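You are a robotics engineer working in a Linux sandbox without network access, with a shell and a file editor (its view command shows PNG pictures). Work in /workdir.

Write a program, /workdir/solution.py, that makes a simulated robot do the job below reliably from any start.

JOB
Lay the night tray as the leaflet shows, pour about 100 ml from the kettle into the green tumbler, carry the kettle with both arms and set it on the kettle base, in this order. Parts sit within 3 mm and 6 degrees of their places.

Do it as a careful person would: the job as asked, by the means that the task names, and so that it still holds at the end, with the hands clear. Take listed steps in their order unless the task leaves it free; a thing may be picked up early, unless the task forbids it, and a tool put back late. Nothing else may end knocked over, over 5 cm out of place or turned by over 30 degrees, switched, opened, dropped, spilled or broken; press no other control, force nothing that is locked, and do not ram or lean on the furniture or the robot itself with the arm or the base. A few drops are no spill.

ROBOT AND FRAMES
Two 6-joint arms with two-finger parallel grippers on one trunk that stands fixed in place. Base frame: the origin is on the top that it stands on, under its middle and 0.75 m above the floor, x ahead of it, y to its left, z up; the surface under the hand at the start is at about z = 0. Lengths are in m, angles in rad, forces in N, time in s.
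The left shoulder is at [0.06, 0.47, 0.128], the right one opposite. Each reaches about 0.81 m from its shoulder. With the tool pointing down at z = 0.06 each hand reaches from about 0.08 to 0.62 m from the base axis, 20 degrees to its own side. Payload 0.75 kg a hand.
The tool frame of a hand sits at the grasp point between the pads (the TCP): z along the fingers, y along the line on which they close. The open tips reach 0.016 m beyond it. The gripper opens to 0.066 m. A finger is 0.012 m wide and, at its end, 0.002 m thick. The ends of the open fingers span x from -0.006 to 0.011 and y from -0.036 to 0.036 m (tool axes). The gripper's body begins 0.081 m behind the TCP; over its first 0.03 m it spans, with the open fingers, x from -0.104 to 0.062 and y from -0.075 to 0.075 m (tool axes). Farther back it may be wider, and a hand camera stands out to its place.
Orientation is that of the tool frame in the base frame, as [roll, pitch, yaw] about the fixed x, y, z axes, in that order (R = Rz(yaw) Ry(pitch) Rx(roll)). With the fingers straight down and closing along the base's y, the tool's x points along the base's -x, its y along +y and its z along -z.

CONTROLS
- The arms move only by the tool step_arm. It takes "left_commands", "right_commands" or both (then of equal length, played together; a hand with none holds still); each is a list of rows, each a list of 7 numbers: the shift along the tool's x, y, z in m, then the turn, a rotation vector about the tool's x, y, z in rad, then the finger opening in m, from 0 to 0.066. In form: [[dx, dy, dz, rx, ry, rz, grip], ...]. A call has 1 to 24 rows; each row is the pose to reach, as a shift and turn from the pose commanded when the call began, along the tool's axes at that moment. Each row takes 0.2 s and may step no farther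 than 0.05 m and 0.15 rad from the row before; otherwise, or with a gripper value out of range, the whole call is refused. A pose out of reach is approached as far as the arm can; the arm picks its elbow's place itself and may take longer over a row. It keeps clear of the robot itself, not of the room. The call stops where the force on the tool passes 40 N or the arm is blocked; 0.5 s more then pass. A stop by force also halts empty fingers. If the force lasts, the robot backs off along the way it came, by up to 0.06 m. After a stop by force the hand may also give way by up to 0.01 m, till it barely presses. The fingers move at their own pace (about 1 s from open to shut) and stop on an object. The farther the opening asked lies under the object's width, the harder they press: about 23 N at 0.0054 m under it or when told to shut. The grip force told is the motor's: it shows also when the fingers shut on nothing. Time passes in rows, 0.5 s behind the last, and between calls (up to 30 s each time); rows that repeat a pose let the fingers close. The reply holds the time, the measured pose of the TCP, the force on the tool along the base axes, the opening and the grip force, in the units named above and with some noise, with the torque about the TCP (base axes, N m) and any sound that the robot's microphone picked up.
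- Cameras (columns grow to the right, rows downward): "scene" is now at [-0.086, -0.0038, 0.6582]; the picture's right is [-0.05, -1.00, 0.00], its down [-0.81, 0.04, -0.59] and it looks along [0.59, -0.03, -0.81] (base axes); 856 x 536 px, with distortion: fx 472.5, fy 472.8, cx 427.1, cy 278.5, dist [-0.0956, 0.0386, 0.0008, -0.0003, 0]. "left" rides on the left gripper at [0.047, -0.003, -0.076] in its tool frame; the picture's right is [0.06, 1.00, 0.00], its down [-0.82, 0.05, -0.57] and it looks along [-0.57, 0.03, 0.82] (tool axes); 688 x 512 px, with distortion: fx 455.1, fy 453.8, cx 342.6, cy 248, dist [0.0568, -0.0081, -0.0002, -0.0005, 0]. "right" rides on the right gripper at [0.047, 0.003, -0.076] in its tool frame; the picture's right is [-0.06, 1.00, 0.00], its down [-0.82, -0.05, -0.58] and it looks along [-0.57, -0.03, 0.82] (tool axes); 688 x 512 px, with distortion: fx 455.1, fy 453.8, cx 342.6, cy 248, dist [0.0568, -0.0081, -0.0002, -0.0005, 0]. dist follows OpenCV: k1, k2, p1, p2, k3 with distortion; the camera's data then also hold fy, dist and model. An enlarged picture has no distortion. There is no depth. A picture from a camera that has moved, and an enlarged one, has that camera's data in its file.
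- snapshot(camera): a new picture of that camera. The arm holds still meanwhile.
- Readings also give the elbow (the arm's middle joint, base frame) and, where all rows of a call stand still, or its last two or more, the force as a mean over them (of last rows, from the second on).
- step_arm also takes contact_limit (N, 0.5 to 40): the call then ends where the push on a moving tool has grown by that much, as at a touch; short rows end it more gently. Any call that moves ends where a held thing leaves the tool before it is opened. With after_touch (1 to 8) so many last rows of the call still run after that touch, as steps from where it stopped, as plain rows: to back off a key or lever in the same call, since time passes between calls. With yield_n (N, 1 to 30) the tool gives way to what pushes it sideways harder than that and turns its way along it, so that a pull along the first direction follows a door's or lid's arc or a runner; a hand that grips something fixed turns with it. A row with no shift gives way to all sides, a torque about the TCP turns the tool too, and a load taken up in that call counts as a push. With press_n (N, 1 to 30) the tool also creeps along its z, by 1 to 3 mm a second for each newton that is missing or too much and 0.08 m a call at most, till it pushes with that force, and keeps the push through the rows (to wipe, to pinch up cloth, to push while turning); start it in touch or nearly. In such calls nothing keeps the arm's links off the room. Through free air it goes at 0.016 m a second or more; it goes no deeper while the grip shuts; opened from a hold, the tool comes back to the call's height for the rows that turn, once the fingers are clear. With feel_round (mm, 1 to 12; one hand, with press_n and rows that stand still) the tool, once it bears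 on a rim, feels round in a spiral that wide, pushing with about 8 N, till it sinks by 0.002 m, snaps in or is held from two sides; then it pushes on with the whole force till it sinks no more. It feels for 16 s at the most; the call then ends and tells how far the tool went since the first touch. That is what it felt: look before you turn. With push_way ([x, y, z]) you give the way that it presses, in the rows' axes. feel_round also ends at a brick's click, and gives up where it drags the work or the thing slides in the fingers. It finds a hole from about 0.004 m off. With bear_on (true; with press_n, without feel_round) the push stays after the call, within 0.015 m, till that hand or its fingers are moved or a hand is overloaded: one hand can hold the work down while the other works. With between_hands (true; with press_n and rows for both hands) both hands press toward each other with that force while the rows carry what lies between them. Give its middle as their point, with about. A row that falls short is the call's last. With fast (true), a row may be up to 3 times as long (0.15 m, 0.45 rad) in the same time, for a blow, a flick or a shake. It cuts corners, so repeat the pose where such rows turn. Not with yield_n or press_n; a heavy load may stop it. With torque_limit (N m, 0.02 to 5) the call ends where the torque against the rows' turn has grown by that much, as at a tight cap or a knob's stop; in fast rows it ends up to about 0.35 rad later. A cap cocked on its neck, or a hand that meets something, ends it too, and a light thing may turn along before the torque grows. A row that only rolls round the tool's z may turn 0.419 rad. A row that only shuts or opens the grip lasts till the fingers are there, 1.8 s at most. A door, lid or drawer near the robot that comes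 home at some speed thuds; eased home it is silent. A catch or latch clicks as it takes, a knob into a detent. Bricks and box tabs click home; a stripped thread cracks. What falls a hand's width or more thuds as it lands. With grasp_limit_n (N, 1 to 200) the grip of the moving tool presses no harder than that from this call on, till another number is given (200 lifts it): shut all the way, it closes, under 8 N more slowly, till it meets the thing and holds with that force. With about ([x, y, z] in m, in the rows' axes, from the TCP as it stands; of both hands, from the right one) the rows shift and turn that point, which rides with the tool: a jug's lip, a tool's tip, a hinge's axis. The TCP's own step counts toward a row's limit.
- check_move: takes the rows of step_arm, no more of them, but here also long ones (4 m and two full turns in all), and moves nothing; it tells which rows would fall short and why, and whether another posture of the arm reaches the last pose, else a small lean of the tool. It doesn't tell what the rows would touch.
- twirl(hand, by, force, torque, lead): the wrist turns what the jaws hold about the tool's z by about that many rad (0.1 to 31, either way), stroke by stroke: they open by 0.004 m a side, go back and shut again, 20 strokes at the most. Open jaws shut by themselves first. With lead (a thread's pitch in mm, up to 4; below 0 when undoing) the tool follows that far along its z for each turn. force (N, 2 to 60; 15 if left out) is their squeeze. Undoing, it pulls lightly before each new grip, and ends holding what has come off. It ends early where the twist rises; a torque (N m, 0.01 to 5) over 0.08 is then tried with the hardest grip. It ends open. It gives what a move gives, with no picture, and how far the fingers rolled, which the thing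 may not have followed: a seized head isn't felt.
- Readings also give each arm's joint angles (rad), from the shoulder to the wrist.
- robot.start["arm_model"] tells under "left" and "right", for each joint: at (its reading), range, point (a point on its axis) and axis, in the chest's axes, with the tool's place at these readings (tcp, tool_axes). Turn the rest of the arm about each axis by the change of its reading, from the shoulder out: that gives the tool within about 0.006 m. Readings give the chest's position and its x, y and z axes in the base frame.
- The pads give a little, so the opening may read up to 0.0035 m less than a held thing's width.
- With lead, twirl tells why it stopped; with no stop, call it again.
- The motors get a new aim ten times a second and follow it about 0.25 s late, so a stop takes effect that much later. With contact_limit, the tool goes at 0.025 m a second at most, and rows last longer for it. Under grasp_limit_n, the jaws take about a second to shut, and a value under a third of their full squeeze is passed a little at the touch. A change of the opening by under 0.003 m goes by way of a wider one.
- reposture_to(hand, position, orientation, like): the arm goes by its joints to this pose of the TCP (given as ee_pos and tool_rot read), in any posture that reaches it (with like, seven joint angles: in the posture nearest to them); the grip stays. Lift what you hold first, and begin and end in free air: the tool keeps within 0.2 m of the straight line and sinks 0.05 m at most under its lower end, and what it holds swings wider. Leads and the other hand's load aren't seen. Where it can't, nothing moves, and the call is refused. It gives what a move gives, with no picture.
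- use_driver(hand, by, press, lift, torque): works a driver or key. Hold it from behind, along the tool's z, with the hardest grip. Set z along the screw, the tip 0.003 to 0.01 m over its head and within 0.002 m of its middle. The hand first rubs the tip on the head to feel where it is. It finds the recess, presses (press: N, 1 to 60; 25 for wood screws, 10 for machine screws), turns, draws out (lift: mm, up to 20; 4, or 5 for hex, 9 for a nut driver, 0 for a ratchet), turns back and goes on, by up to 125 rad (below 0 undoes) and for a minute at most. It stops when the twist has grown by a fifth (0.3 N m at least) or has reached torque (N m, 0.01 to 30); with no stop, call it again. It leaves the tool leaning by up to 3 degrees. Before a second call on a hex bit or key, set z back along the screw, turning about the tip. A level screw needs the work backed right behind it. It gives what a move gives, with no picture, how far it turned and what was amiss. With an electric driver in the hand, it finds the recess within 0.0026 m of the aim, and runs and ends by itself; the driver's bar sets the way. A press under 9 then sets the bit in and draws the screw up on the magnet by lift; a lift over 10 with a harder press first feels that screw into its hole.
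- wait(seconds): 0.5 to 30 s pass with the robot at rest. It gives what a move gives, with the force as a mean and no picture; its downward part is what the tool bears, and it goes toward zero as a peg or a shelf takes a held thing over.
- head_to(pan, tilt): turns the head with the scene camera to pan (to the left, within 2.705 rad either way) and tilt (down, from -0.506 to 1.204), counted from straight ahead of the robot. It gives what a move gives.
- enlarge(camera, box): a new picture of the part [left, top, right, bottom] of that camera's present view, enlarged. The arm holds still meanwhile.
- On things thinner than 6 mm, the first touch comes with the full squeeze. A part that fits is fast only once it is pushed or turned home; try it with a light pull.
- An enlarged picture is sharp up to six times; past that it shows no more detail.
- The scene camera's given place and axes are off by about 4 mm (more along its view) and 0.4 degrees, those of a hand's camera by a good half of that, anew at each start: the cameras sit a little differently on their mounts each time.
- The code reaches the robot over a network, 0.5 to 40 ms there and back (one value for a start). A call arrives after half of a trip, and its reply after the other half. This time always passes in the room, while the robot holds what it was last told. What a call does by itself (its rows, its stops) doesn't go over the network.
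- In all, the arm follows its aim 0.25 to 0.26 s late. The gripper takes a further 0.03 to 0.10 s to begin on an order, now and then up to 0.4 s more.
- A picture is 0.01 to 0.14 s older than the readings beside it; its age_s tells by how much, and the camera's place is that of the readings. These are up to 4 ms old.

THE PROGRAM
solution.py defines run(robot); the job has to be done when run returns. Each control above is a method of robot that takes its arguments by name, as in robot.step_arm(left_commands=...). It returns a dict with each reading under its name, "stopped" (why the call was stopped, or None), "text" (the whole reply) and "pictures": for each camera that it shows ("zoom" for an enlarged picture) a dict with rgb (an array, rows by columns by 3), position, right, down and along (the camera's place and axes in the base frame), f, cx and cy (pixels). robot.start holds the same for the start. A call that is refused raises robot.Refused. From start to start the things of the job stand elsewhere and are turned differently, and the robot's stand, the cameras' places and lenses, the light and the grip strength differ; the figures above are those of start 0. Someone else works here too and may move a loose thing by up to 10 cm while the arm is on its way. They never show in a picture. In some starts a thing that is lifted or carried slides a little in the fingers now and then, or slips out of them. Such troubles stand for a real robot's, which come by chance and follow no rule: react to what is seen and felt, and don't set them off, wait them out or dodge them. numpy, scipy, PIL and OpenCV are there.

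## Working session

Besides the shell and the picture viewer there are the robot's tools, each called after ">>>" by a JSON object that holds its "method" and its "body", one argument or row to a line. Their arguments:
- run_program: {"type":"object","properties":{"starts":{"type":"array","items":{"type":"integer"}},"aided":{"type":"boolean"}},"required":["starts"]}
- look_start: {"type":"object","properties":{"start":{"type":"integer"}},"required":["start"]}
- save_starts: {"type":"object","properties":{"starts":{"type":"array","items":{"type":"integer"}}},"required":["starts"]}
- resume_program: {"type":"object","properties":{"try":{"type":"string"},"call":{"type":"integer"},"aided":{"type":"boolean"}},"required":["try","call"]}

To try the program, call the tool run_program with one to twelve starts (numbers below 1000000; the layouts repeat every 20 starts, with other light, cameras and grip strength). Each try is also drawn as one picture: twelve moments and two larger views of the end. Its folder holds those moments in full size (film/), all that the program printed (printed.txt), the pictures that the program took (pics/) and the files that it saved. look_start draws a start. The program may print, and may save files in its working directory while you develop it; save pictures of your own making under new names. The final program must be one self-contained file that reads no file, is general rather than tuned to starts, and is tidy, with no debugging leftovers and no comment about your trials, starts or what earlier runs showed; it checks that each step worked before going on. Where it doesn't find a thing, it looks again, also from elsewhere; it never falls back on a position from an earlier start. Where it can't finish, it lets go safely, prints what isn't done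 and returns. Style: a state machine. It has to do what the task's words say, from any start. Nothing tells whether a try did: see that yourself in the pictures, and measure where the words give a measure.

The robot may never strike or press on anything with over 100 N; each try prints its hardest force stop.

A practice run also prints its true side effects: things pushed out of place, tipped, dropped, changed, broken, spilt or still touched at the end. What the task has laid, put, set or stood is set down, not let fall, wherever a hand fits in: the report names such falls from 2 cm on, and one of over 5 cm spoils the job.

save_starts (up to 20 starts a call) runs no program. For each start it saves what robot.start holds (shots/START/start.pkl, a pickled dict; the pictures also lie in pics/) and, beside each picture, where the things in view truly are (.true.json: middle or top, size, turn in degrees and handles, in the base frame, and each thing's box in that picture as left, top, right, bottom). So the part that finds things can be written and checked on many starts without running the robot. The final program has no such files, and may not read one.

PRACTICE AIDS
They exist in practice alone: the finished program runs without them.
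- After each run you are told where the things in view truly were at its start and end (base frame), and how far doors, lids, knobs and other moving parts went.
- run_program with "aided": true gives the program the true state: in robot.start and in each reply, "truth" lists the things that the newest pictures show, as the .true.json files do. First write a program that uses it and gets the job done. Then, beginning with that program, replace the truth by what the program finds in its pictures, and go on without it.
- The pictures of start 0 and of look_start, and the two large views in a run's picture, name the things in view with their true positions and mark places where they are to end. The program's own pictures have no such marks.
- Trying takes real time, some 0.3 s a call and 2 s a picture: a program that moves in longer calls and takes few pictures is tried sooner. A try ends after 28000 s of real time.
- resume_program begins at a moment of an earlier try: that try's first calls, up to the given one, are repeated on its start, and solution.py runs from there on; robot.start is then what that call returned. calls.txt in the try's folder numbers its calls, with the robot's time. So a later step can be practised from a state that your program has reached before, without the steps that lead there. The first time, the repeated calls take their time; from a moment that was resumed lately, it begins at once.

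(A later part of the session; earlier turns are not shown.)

View /workdir/v/a.png

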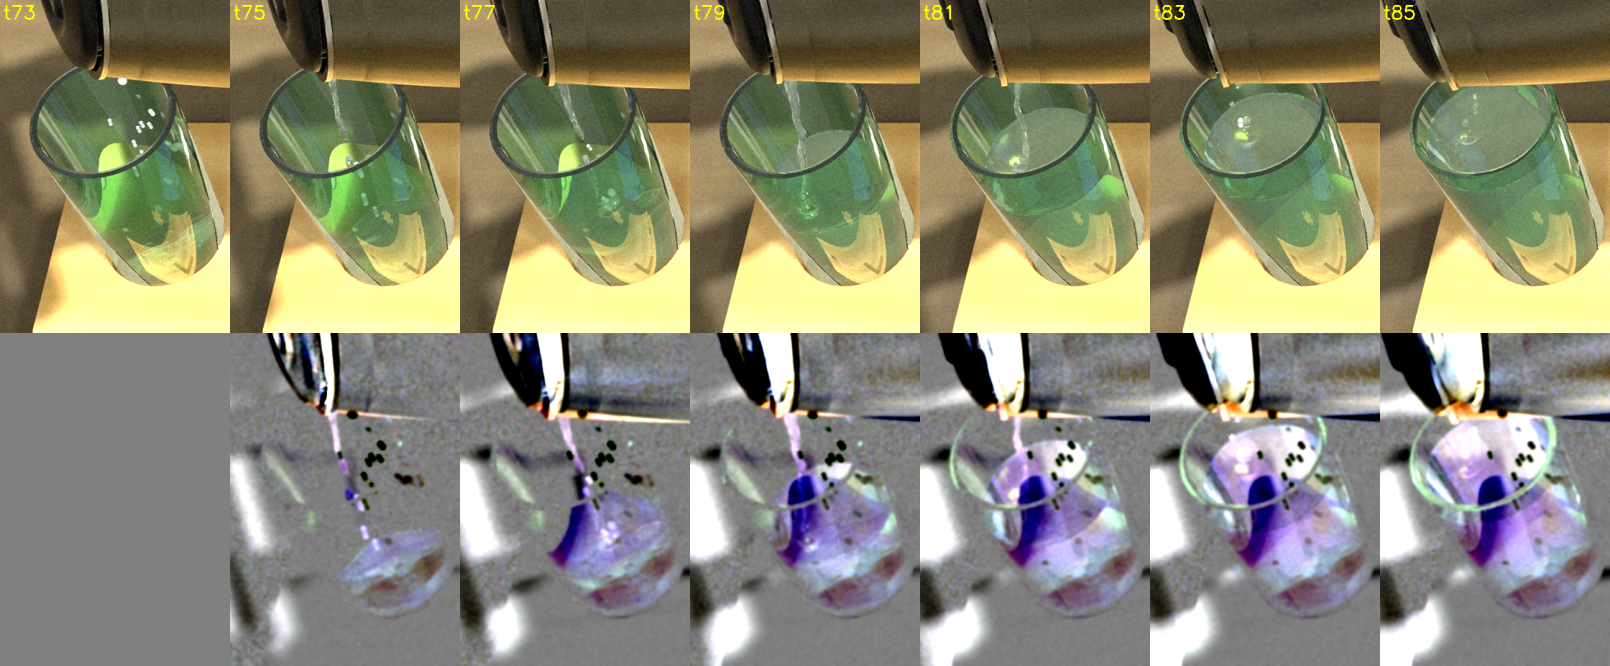

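```bash
cd /workdir; wc -l src/*.py dev/*.py; ls runs
```

```text
   187 src/a_geometry.py
   265 src/b_robot.py
   133 src/c_shapes.py
   186 src/d_vision.py
   135 src/e_things.py
   207 src/f_eyes.py
   150 src/g_planner.py
    48 src/h_calibration.py
   325 src/z_job.py
    82 dev/base.py
    30 dev/cal9.py
    10 dev/crop.py
    29 dev/dbg.py
    20 dev/dry.py
    18 dev/e1.py
    27 dev/e2.py
    47 dev/e3.py
    72 dev/e4.py
    74 dev/e5.py
    34 dev/e6.py
    10 dev/e7.py
     6 dev/ed.py
    26 dev/lib.py
   144 dev/old_kettle.py
    10 dev/ov.py
    16 dev/rl.py
    11 dev/show.py
    26 dev/t1.py
    47 dev/t2.py
    34 dev/t3.py
    14 dev/t4.py
    35 dev/t5.py
    16 dev/t6.py
    17 dev/t7.py
    41 dev/t8.py
    21 dev/t9.py
   126 dev/trace.py
    10 dev/u1.py
     7 dev/u2.py
     9 dev/u3.py
    18 dev/u4.py
    10 dev/u5.py
    18 dev/u6.py
    13 dev/u7.py
     9 dev/u8.py
    75 dev/vis.py
  2848 total
002_start0
003_start0
004_start29
004_start9
005_start9
006_start9
007_start29
007_start9
008_start9
009_start9
010_start9
011_start20
011_start21
011_start22
011_start23
011_start24
011_start25
011_start26
011_start27
011_start28
011_start30
011_start31
011_start32
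012_start33
012_start35
012_start36
012_start37
012_start39
013_start49
014_start41
014_start42
014_start49
014_start57
```

```bash
cd /workdir; cat src/a_geometry.py src/b_robot.py
```

```text
"""Lay the night tray, pour 100 ml into its tumbler and set the kettle back with both arms.

Poses are 4 x 4 matrices in the base frame, and most geometry takes whole arrays of them.
"""
import collections
import enum
import functools
import itertools
import math

import cv2
import numpy as np
from scipy.sparse.csgraph import dijkstra
from scipy.spatial.transform import Rotation

MM = 1e-3
DEG = math.pi / 180
X, Y, Z = np.eye(3)


class Trouble(Exception):
    """A step did not work out."""


# ---------------------------------------------------------------------------------- geometry

def mm(*values):
    return np.array(values, float) * MM


def norm(v):
    return np.linalg.norm(v, axis=-1)


def unit(v):
    return v / (norm(v)[..., None] + 1e-12)


def dot(a, b):
    return (a * b).sum(-1)


def wrap(angle):
    return (angle + math.pi) % (2 * math.pi) - math.pi


def heading(v):
    return np.arctan2(v[..., 1], v[..., 0])


def shift(p):
    p = np.asarray(p, float)
    pose = np.tile(np.eye(4), p.shape[:-1] + (1, 1))
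    pose[..., :3, 3] = p
    return pose


def spin(axis, angle=1.0):
    """The pose that turns by the rotation vector axis * angle."""
    v = np.asarray(axis, float) * np.asarray(angle, float)[..., None]
    pose = shift(np.zeros(v.shape))
    pose[..., :3, :3] = Rotation.from_rotvec(v.reshape(-1, 3)).as_matrix().reshape(v.shape + (3,))
    return pose


def frame(origin, z, y):
    """The pose with this z axis and a y axis as near to y as can be."""
    z = unit(np.asarray(z, float))
    x = unit(np.cross(y, z))
    pose = shift(origin + 0 * x)
    pose[..., :3, :3] = np.stack([x, np.cross(z, x), z + 0 * x], -1)
    return pose


def origin(pose):
    return pose[..., :3, 3]


def turning(pose):
    """The pose without its shift."""
    return shift(-origin(pose)) @ pose


def inverse(pose):
    return np.swapaxes(turning(pose), -1, -2) @ shift(-origin(pose))


def about(point, motion):
    return shift(point) @ motion @ shift(-np.asarray(point))


def turned(pose, vectors):
    return vectors @ np.swapaxes(pose[..., :3, :3], -1, -2)


def placed(pose, points):
    points = np.asarray(points, float)
    return turned(pose, points) + (origin(pose) if points.ndim == 1 else origin(pose)[..., None, :])


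def twist(x):
    """The pose of a shift x[:3] and a rotation vector x[3:]."""
    return shift(x[..., :3]) @ spin(x[..., 3:])


def untwist(pose):
    turn = Rotation.from_matrix(pose[..., :3, :3].reshape(-1, 3, 3)).as_rotvec()
    return np.concatenate([origin(pose), turn.reshape(origin(pose).shape)], -1)


def between(a, b, count):
    """Poses on the straight way from a (left out) to b."""
    share = np.arange(1, count + 1) / count
    way = untwist(inverse(a) @ b)
    return a @ twist(share[:, None] * way)


def lean(pose):
    return np.arccos(np.clip(pose[..., 2, 2], -1, 1))


def levelled(pose):
    """The pose turned the short way until its z points up."""
    return shift(origin(pose)) @ spin(unit(np.cross(pose[..., :3, 2], Z)), lean(pose)) @ turning(pose)


def circle(count):
    angle = (np.arange(count) + 0.5) * 2 * math.pi / count
    return np.stack([np.cos(angle), np.sin(angle), 0 * angle], -1)


def lattice(low, high, spacing):
    """Points on the faces of a box."""
    axes = [np.linspace(a, b, 1 + max(1, math.ceil((b - a) / spacing))) for a, b in zip(low, high)]
    points = np.array(list(itertools.product(*axes)))
    return points[((points == low) | (points == high)).any(1)]


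class Solid:
    """A box, or the upright cylinder that fills it."""

    def __init__(self, low, high, is_round=False, pose=np.eye(4)):
        self.low, self.high, self.is_round, self.pose = np.array(low), np.array(high), is_round, pose

    def at(self, pose):
        return Solid(self.low, self.high, self.is_round, pose @ self.pose)

    def distance(self, points):
        half = (self.high - self.low) / 2
        local = np.abs(placed(inverse(self.pose), points) - self.low - half)
        if self.is_round:
            beyond = [np.hypot(local[..., 0], local[..., 1]) - half[0], local[..., 2] - half[2]]
        else:
            beyond = [local[..., k] - half[k] for k in range(3)]
        outside = np.sqrt(sum(np.maximum(b, 0) ** 2 for b in beyond))
        return outside + np.minimum(np.maximum.reduce(beyond), 0)

    def points(self, spacing=1.0):
        if not self.is_round:
            return placed(self.pose, lattice(self.low, self.high, spacing))
        half = (self.high - self.low) / 2
        heights = np.linspace(-half[2], half[2], 1 + math.ceil(2 * half[2] / spacing))
        rings = circle(20) * half[0] + heights[:, None, None] * Z
        return placed(self.pose, rings.reshape(-1, 3) + self.low + half)


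def block(length, width, bottom, top, x=0, y=0):
    """A box from measures in mm."""
    return Solid(mm(x - length / 2, y - width / 2, bottom), mm(x + length / 2, y + width / 2, top))


def drum(radius, bottom, top):
    """A cylinder from measures in mm."""
    return Solid(mm(-radius, -radius, bottom), mm(radius, radius, top), True)


def clearance(points, solids, radius=0.0, most=0.1):
    """The least distance from each set of balls to the solids, as far as it is under the most."""
    sets = points.reshape((-1,) + points.shape[-2:])
    middles = sets.mean(1)
    spans = norm(sets - middles[:, None]).max(1)
    least = np.full(len(sets), most + radius)
    for solid in solids:
        near = solid.distance(middles) - spans < least
        least[near] = np.minimum(least[near], solid.distance(sets[near]).min(1))
    return least.reshape(points.shape[:-2]) - radius


# ---------------------------------------------------------------------------------- the arms

UPPER_ARM, FOREARM, HAND = mm(59.55, 0, 300), 0.3, 0.1997
REACH = 0.594
JOINT_LOW = np.array([-2.0, -1.1, 0.25, -2.85, 0.22, -3.0])
JOINT_HIGH = np.array([2.0, 1.18, 2.75, 2.85, 2.14, 3.0])
OPEN = 0.066

# A joint rests off its aim by its give times its load, and trails it by its drag.
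GIVE = mm(6.3, 2.3, 1.6, 14, 10, 70)
DRAG = mm(0.8, 4.5, 1.2, 1.2, 1.5, 1.0)
DRAG_BY_LOAD = mm(0.5, 1.2, 0.8, 1, 1, 0)

# Cuts through a finger in mm: z, least x, greatest x, inner y and outer y beyond the half opening.
FINGER = np.array([(16, -4, 9, 0, 2), (5, -8, 11, 1, 7), (-6, -12, 13, 2, 13), (-19, -18, 16, 3, 20),
                   (-34, -25, 19, 5, 26), (-52, -33, 28, 7, 28), (-77, -33, 28, 7, 28)]) * MM
HAND_SOLIDS = [block(68, 150, -103, -77, x=-4), block(20, 20, -98, -78, x=53),
               block(82, 56, -142, -98, x=-79)]
HAND_POINTS = np.vstack([solid.points(0.03) for solid in HAND_SOLIDS])
TRUNK = [drum(22, 0, 700), drum(45, 0, 30)] + [
    solid.at(shift([0.06, y, 0])) for y in (-0.47, 0.47) for solid in (drum(115, 0, 20), drum(65, 0, 160))]


def fingers(opening):
    """Corner points of both fingers in the tool frame, as [finger, cut, corner]."""
    z, x0, x1, inner, outer = FINGER.T
    one = np.stack([np.stack([x, y + opening / 2, z], -1) for x in (x0, x1) for y in (inner, outer)], 1)
    return np.stack([one, one * [1, -1, 1]])


def finger_points(opening):
    """Points on the outside of both fingers."""
    cuts = fingers(opening)
    cuts = np.concatenate([cuts, (cuts[:, 1:] + cuts[:, :-1]) / 2], 1)
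    return np.concatenate([cuts, cuts[:, :, 1::2].mean(2, keepdims=True)], 2).reshape(-1, 3)


def camera_pose(picture):
    """The camera's frame: x to the right, y downward and z along its view."""
    return frame(np.array(picture["position"]), picture["along"], picture["down"])


def ideal_links(q):
    """The frames of the six joints and of the tool, seen from the shoulder."""
    waist = spin(Z, q[..., 0])
    upper = waist @ spin(Y, q[..., 1])
    fore = upper @ shift(UPPER_ARM) @ spin(Y, q[..., 2] - math.pi / 2)
    rolled = fore @ shift(FOREARM * X) @ spin(X, q[..., 3])
    bent = rolled @ spin(Y, q[..., 4])
    hand = bent @ spin(X, q[..., 5])
    tool = hand @ shift(HAND * X) @ spin(Y, math.pi / 2)
    return np.stack([waist, upper, fore, rolled, bent, hand, tool], -3)


def ideal_joints(tool):
    """The joint angles that bring the tool there (wrist bent downward), and the arm's stretch."""
    wrist = origin(tool) - HAND * tool[..., :3, 2]
    upper, stretch = norm(UPPER_ARM), norm(wrist)
    crook = math.atan2(UPPER_ARM[0], UPPER_ARM[2])
    at_shoulder = np.arccos(np.clip((upper ** 2 + stretch ** 2 - FOREARM ** 2) / (2 * upper * stretch), -1, 1))
    at_elbow = np.arccos(np.clip((upper ** 2 + FOREARM ** 2 - stretch ** 2) / (2 * upper * FOREARM), -1, 1))
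    q0 = heading(wrist)
    q1 = np.arccos(wrist[..., 2] / stretch) - at_shoulder - crook
    q2 = math.pi - at_elbow + crook
    m = spin(Y, math.pi / 2 - q1 - q2) @ spin(Z, -q0) @ tool @ spin(Y, -math.pi / 2)
    return np.stack([q0, q1, q2, np.arctan2(m[..., 1, 0], -m[..., 2, 0]), np.arccos(np.clip(m[..., 0, 0], -1, 1)),
                     np.arctan2(m[..., 0, 1], m[..., 0, 2])], -1), stretch


class Arm:
    """One arm: what its motors read, where it truly is, and what it was last told."""

    def __init__(self, side):
        self.side = side
        self.sign = 1 if side == "right" else -1
        self.shoulder = shift([0.06, -0.47 * self.sign, 0.128])
        self.errors = np.zeros(18)  # of the joints' zeros, of the arm's mount and of its camera's mount
        self.q = self.reading = self.mount = self.told = self.aim = None
        self.way = np.ones(6)
        self.trim = np.zeros(6)
        self.load = np.zeros(3)
        self.grip = self.width = OPEN
        self.is_calibrated = False

    def read(self, reply):
        angles = np.array(reply[self.side + "_joint angles"])
        self.q = angles[[0, 1, 3, 4, 5, 6]] * [self.sign, 1, 1, self.sign, 1, self.sign]
        self.refine(shift(reply[self.side + "_ee_pos"]) @ spin(
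            Rotation.from_euler("xyz", reply[self.side + "_tool_rot"]).as_rotvec()))
        self.width = reply[self.side + "_grip_width"]

    def refine(self, reading):
        """The tool's pose is read more finely than the joints."""
        self.reading = reading
        exact = ideal_joints(inverse(self.shoulder) @ reading)[0]
        if np.abs(exact - self.q).max() < 0.03:
            self.q = exact

    def ideal_tool(self, q):
        return self.shoulder @ ideal_links(q)[..., 6, :, :]

    def links(self, q, errors=None):
        errors = self.errors if errors is None else errors
        return self.shoulder @ twist(errors[6:12]) @ ideal_links(q + errors[:6])

    def tool(self, q=None):
        return self.links(self.q if q is None else q)[..., 6, :, :]

    def camera(self, q, errors=None):
        errors = self.errors if errors is None else errors
        return self.links(q, errors)[..., 6, :, :] @ self.mount @ twist(errors[12:])

    def solids(self):
        """The arm as it stands, from the fingers to the upper arm."""
        links = self.links(self.q)
        shoulder, elbow, wrist, tip = origin(links)[[0, 2, 3, 6]]
        limbs = [drum(38, 0, norm(b - a) / MM).at(frame(a, b - a, links[0, :3, 1]))
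                 for a, b in ((wrist, (wrist + tip) / 2), (elbow, wrist), (shoulder, elbow))]
        return [solid.at(links[6]) for solid in [block(60, 122, -77, 16)] + HAND_SOLIDS] + limbs

    def hulls(self):
        """Sets of points whose convex hulls cover the arm."""
        tips = placed(self.tool(), fingers(self.width).reshape(-1, 3)).reshape(2, -1, 3)
        return [*tips] + [solid.points() for solid in self.solids()[1:]]

    def solve(self, tool):
        """Joint readings for true tool poses, and how far (rad) they keep from the arm's limits."""
        q, stretch = ideal_joints(inverse(self.shoulder @ twist(self.errors[6:12])) @ tool)
        q = q - self.errors[:6]
        room = np.minimum(q - JOINT_LOW, JOINT_HIGH - q).min(-1)
        elbow_out = -np.sin(q[..., 1] + 0.2) * np.sin(q[..., 0]) * self.sign * 0.3
        return q, np.minimum.reduce([room, (REACH - stretch) * 10, (0.09 - elbow_out) * 10])

    def gaps(self, q, tips, solids, keep_out=()):
        """How far the arm, and points that ride with its tool, keep from the solids and the desk.

        Only those points may enter what the arm has to keep out of."""
        links = self.links(q)
        shoulder, elbow, wrist, tip = (origin(links[..., k, :, :])[..., None, :] for k in (0, 2, 3, 6))
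        limbs = [a + (b - a) * np.linspace(start, end, count)[:, None] for a, b, start, end, count in
                 ((wrist, tip, 0, 0.36, 3), (elbow, wrist, 0, 0.88, 8), (shoulder, elbow, 0.55, 0.85, 3))]
        tool, avoided = links[..., 6, :, :], [*solids, *keep_out]
        return np.minimum.reduce([
            np.minimum(clearance(points, others, radius), points[..., 2].min(-1) - radius) for points, others, radius in
            ((placed(tool, tips), solids, 0.0), (placed(tool, HAND_POINTS), avoided, 0.005),
             (np.concatenate(limbs, -2), avoided, 0.045))])

    def torques(self, q):
        """What the arm's weight and its load put on each joint."""
        links = self.links(q)
        at = origin(links)
        axes = np.array([links[k, :3, axis] for k, axis in enumerate((2, 1, 1, 0, 1, 0))])
        torque = dot(np.cross(at[6] - at[:6], self.load), axes)
        for start, end, share, weight, joints in ((1, 2, 0.74, 7.8, 2), (2, 3, 0.49, 10.9, 3), (3, 6, 0.52, 11, 5)):
            middle = at[start] + share * (at[end] - at[start])
            torque[:joints] += dot(np.cross(middle - at[:joints], -weight * Z), axes[:joints])
        return torque

    def command(self, q):
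        """The pose to ask for so that the soft joints go on to q."""
        moved = np.abs(q - self.aim) > 0.0015
        self.way = np.where(moved, np.sign(q - self.aim), self.way)
        self.aim = np.where(moved, q, self.aim)
        torque = self.torques(q)
        return self.ideal_tool(q + self.trim - GIVE * torque + self.way * (DRAG + DRAG_BY_LOAD * np.abs(torque)))

    def line(self, tool, step, start=None):
        """Joint readings along the straight way to a tool pose, in steps of about this length."""
        start = self.tool(self.aim) if start is None else start
        way = untwist(inverse(start) @ tool)
        count = max(1, math.ceil(max(norm(way[:3]), 0.2 * norm(way[3:])) / step))
        q, room = self.solve(between(start, tool, count))
        if room.min() < -0.1:
            raise Trouble(f"the {self.side} arm cannot reach along that line")
        return list(q)


class Rig:
    """Moves the arms along lists of joint readings."""

    def __init__(self, robot):
        self.robot = robot
        self.left, self.right = self.arms = Arm("left"), Arm("right")
        self.take(robot.start)
        for arm in self.arms:
            arm.told, arm.aim = arm.reading, arm.q
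            arm.mount = inverse(arm.reading) @ camera_pose(robot.start["pictures"][arm.side])

    def take(self, reply):
        self.reply = reply
        for arm in self.arms:
            arm.read(reply)

    def wait(self, seconds):
        self.take(self.robot.wait(seconds=seconds))

    def reposture(self, arm, q):
        """Goes by the joints; afterwards the commanded pose is known exactly."""
        pose = arm.ideal_tool(q)
        like = np.insert(q * [arm.sign, 1, 1, arm.sign, 1, arm.sign], 2, 0.0)
        self.take(self.robot.reposture_to(
            hand=arm.side, position=origin(pose).tolist(), like=like.tolist(),
            orientation=Rotation.from_matrix(pose[:3, :3]).as_euler("xyz").tolist()))
        arm.told, arm.aim = pose, q

    def play(self, paths, **options):
        """Runs {arm: list of joint readings}, one a row; the lists are equally long."""
        arms = list(paths)
        poses = [[arm.told for arm in arms]]
        for step in zip(*paths.values()):
            targets = [arm.command(q) for arm, q in zip(arms, step)]
            ways = untwist(inverse(np.array(poses[-1])) @ np.array(targets))
            count = 1 + int(max(norm(ways[:, :3]).max() / 0.048, norm(ways[:, 3:]).max() / 0.14))
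            poses += zip(*(between(a, b, count) for a, b in zip(poses[-1], targets)))
        poses = np.array(poses[1:])
        for part in np.array_split(poses, math.ceil(len(poses) / 24)):
            rows = {}
            for k, arm in enumerate(arms):
                steps = untwist(inverse(arm.told) @ part[:, k])
                rows[arm.side + "_commands"] = np.c_[steps, np.full(len(steps), arm.grip)].tolist()
                arm.told = part[-1, k]
            self.take(self.robot.step_arm(**rows, **options))
            if self.reply["stopped"]:
                for arm in arms:
                    arm.told, arm.aim = arm.reading, arm.q
                raise Trouble(self.reply["stopped"])

    def slide(self, arm, tool, step=0.012, **options):
        """Moves the tool straight to a pose."""
        self.play({arm: arm.line(tool, step)}, **options)

    def settle(self, arm, tool, back, tolerance=0.0013):
        """Moves the tool to a pose, and comes anew from a step back until it no longer ends off to one side."""
        for attempt in range(4):
            if attempt:
                self.slide(arm, shift(back) @ tool, 0.006)
            self.slide(arm, tool, 0.003 if norm(origin(arm.tool()) - origin(tool)) < 0.02 else 0.006)
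            miss = origin(arm.tool()) - origin(tool)
            short = unit(back) * dot(miss, unit(back))
            arm.trim += 0.6 * (arm.solve(shift(short) @ tool)[0] - arm.q).clip(-0.03, 0.03)
            if norm(miss - short) < tolerance:
                break

    def swing(self, goals):
        """Moves {arm: joint readings} evenly by the joints, starting and ending gently."""
        span = max(np.abs((q - arm.aim) * [1.6, 1.6, 1.2, 0.8, 0.9, 0.7]).max() for arm, q in goals.items())
        share = np.linspace(0, 1, 3 + int(span / 0.075))[1:]
        share -= 0.12 * np.sin(2 * math.pi * share)
        for arm in goals:
            arm.trim *= 0
        self.play({arm: [arm.aim + s * (q - arm.aim) for s in share] for arm, q in goals.items()})

    def set_grip(self, arms, opening, **options):
        """Moves only the fingers, and waits till they are there."""
        for arm in arms:
            arm.grip = opening
        rows = {arm.side + "_commands": [[0, 0, 0, 0, 0, 0, opening]] * 3 for arm in arms}
        self.take(self.robot.step_arm(**rows, **options))
        for _ in range(4):
            before = [arm.width for arm in arms]
            self.wait(0.5)
            if max(abs(arm.width - width) for arm, width in zip(arms, before)) < 0.0006:
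                break
```

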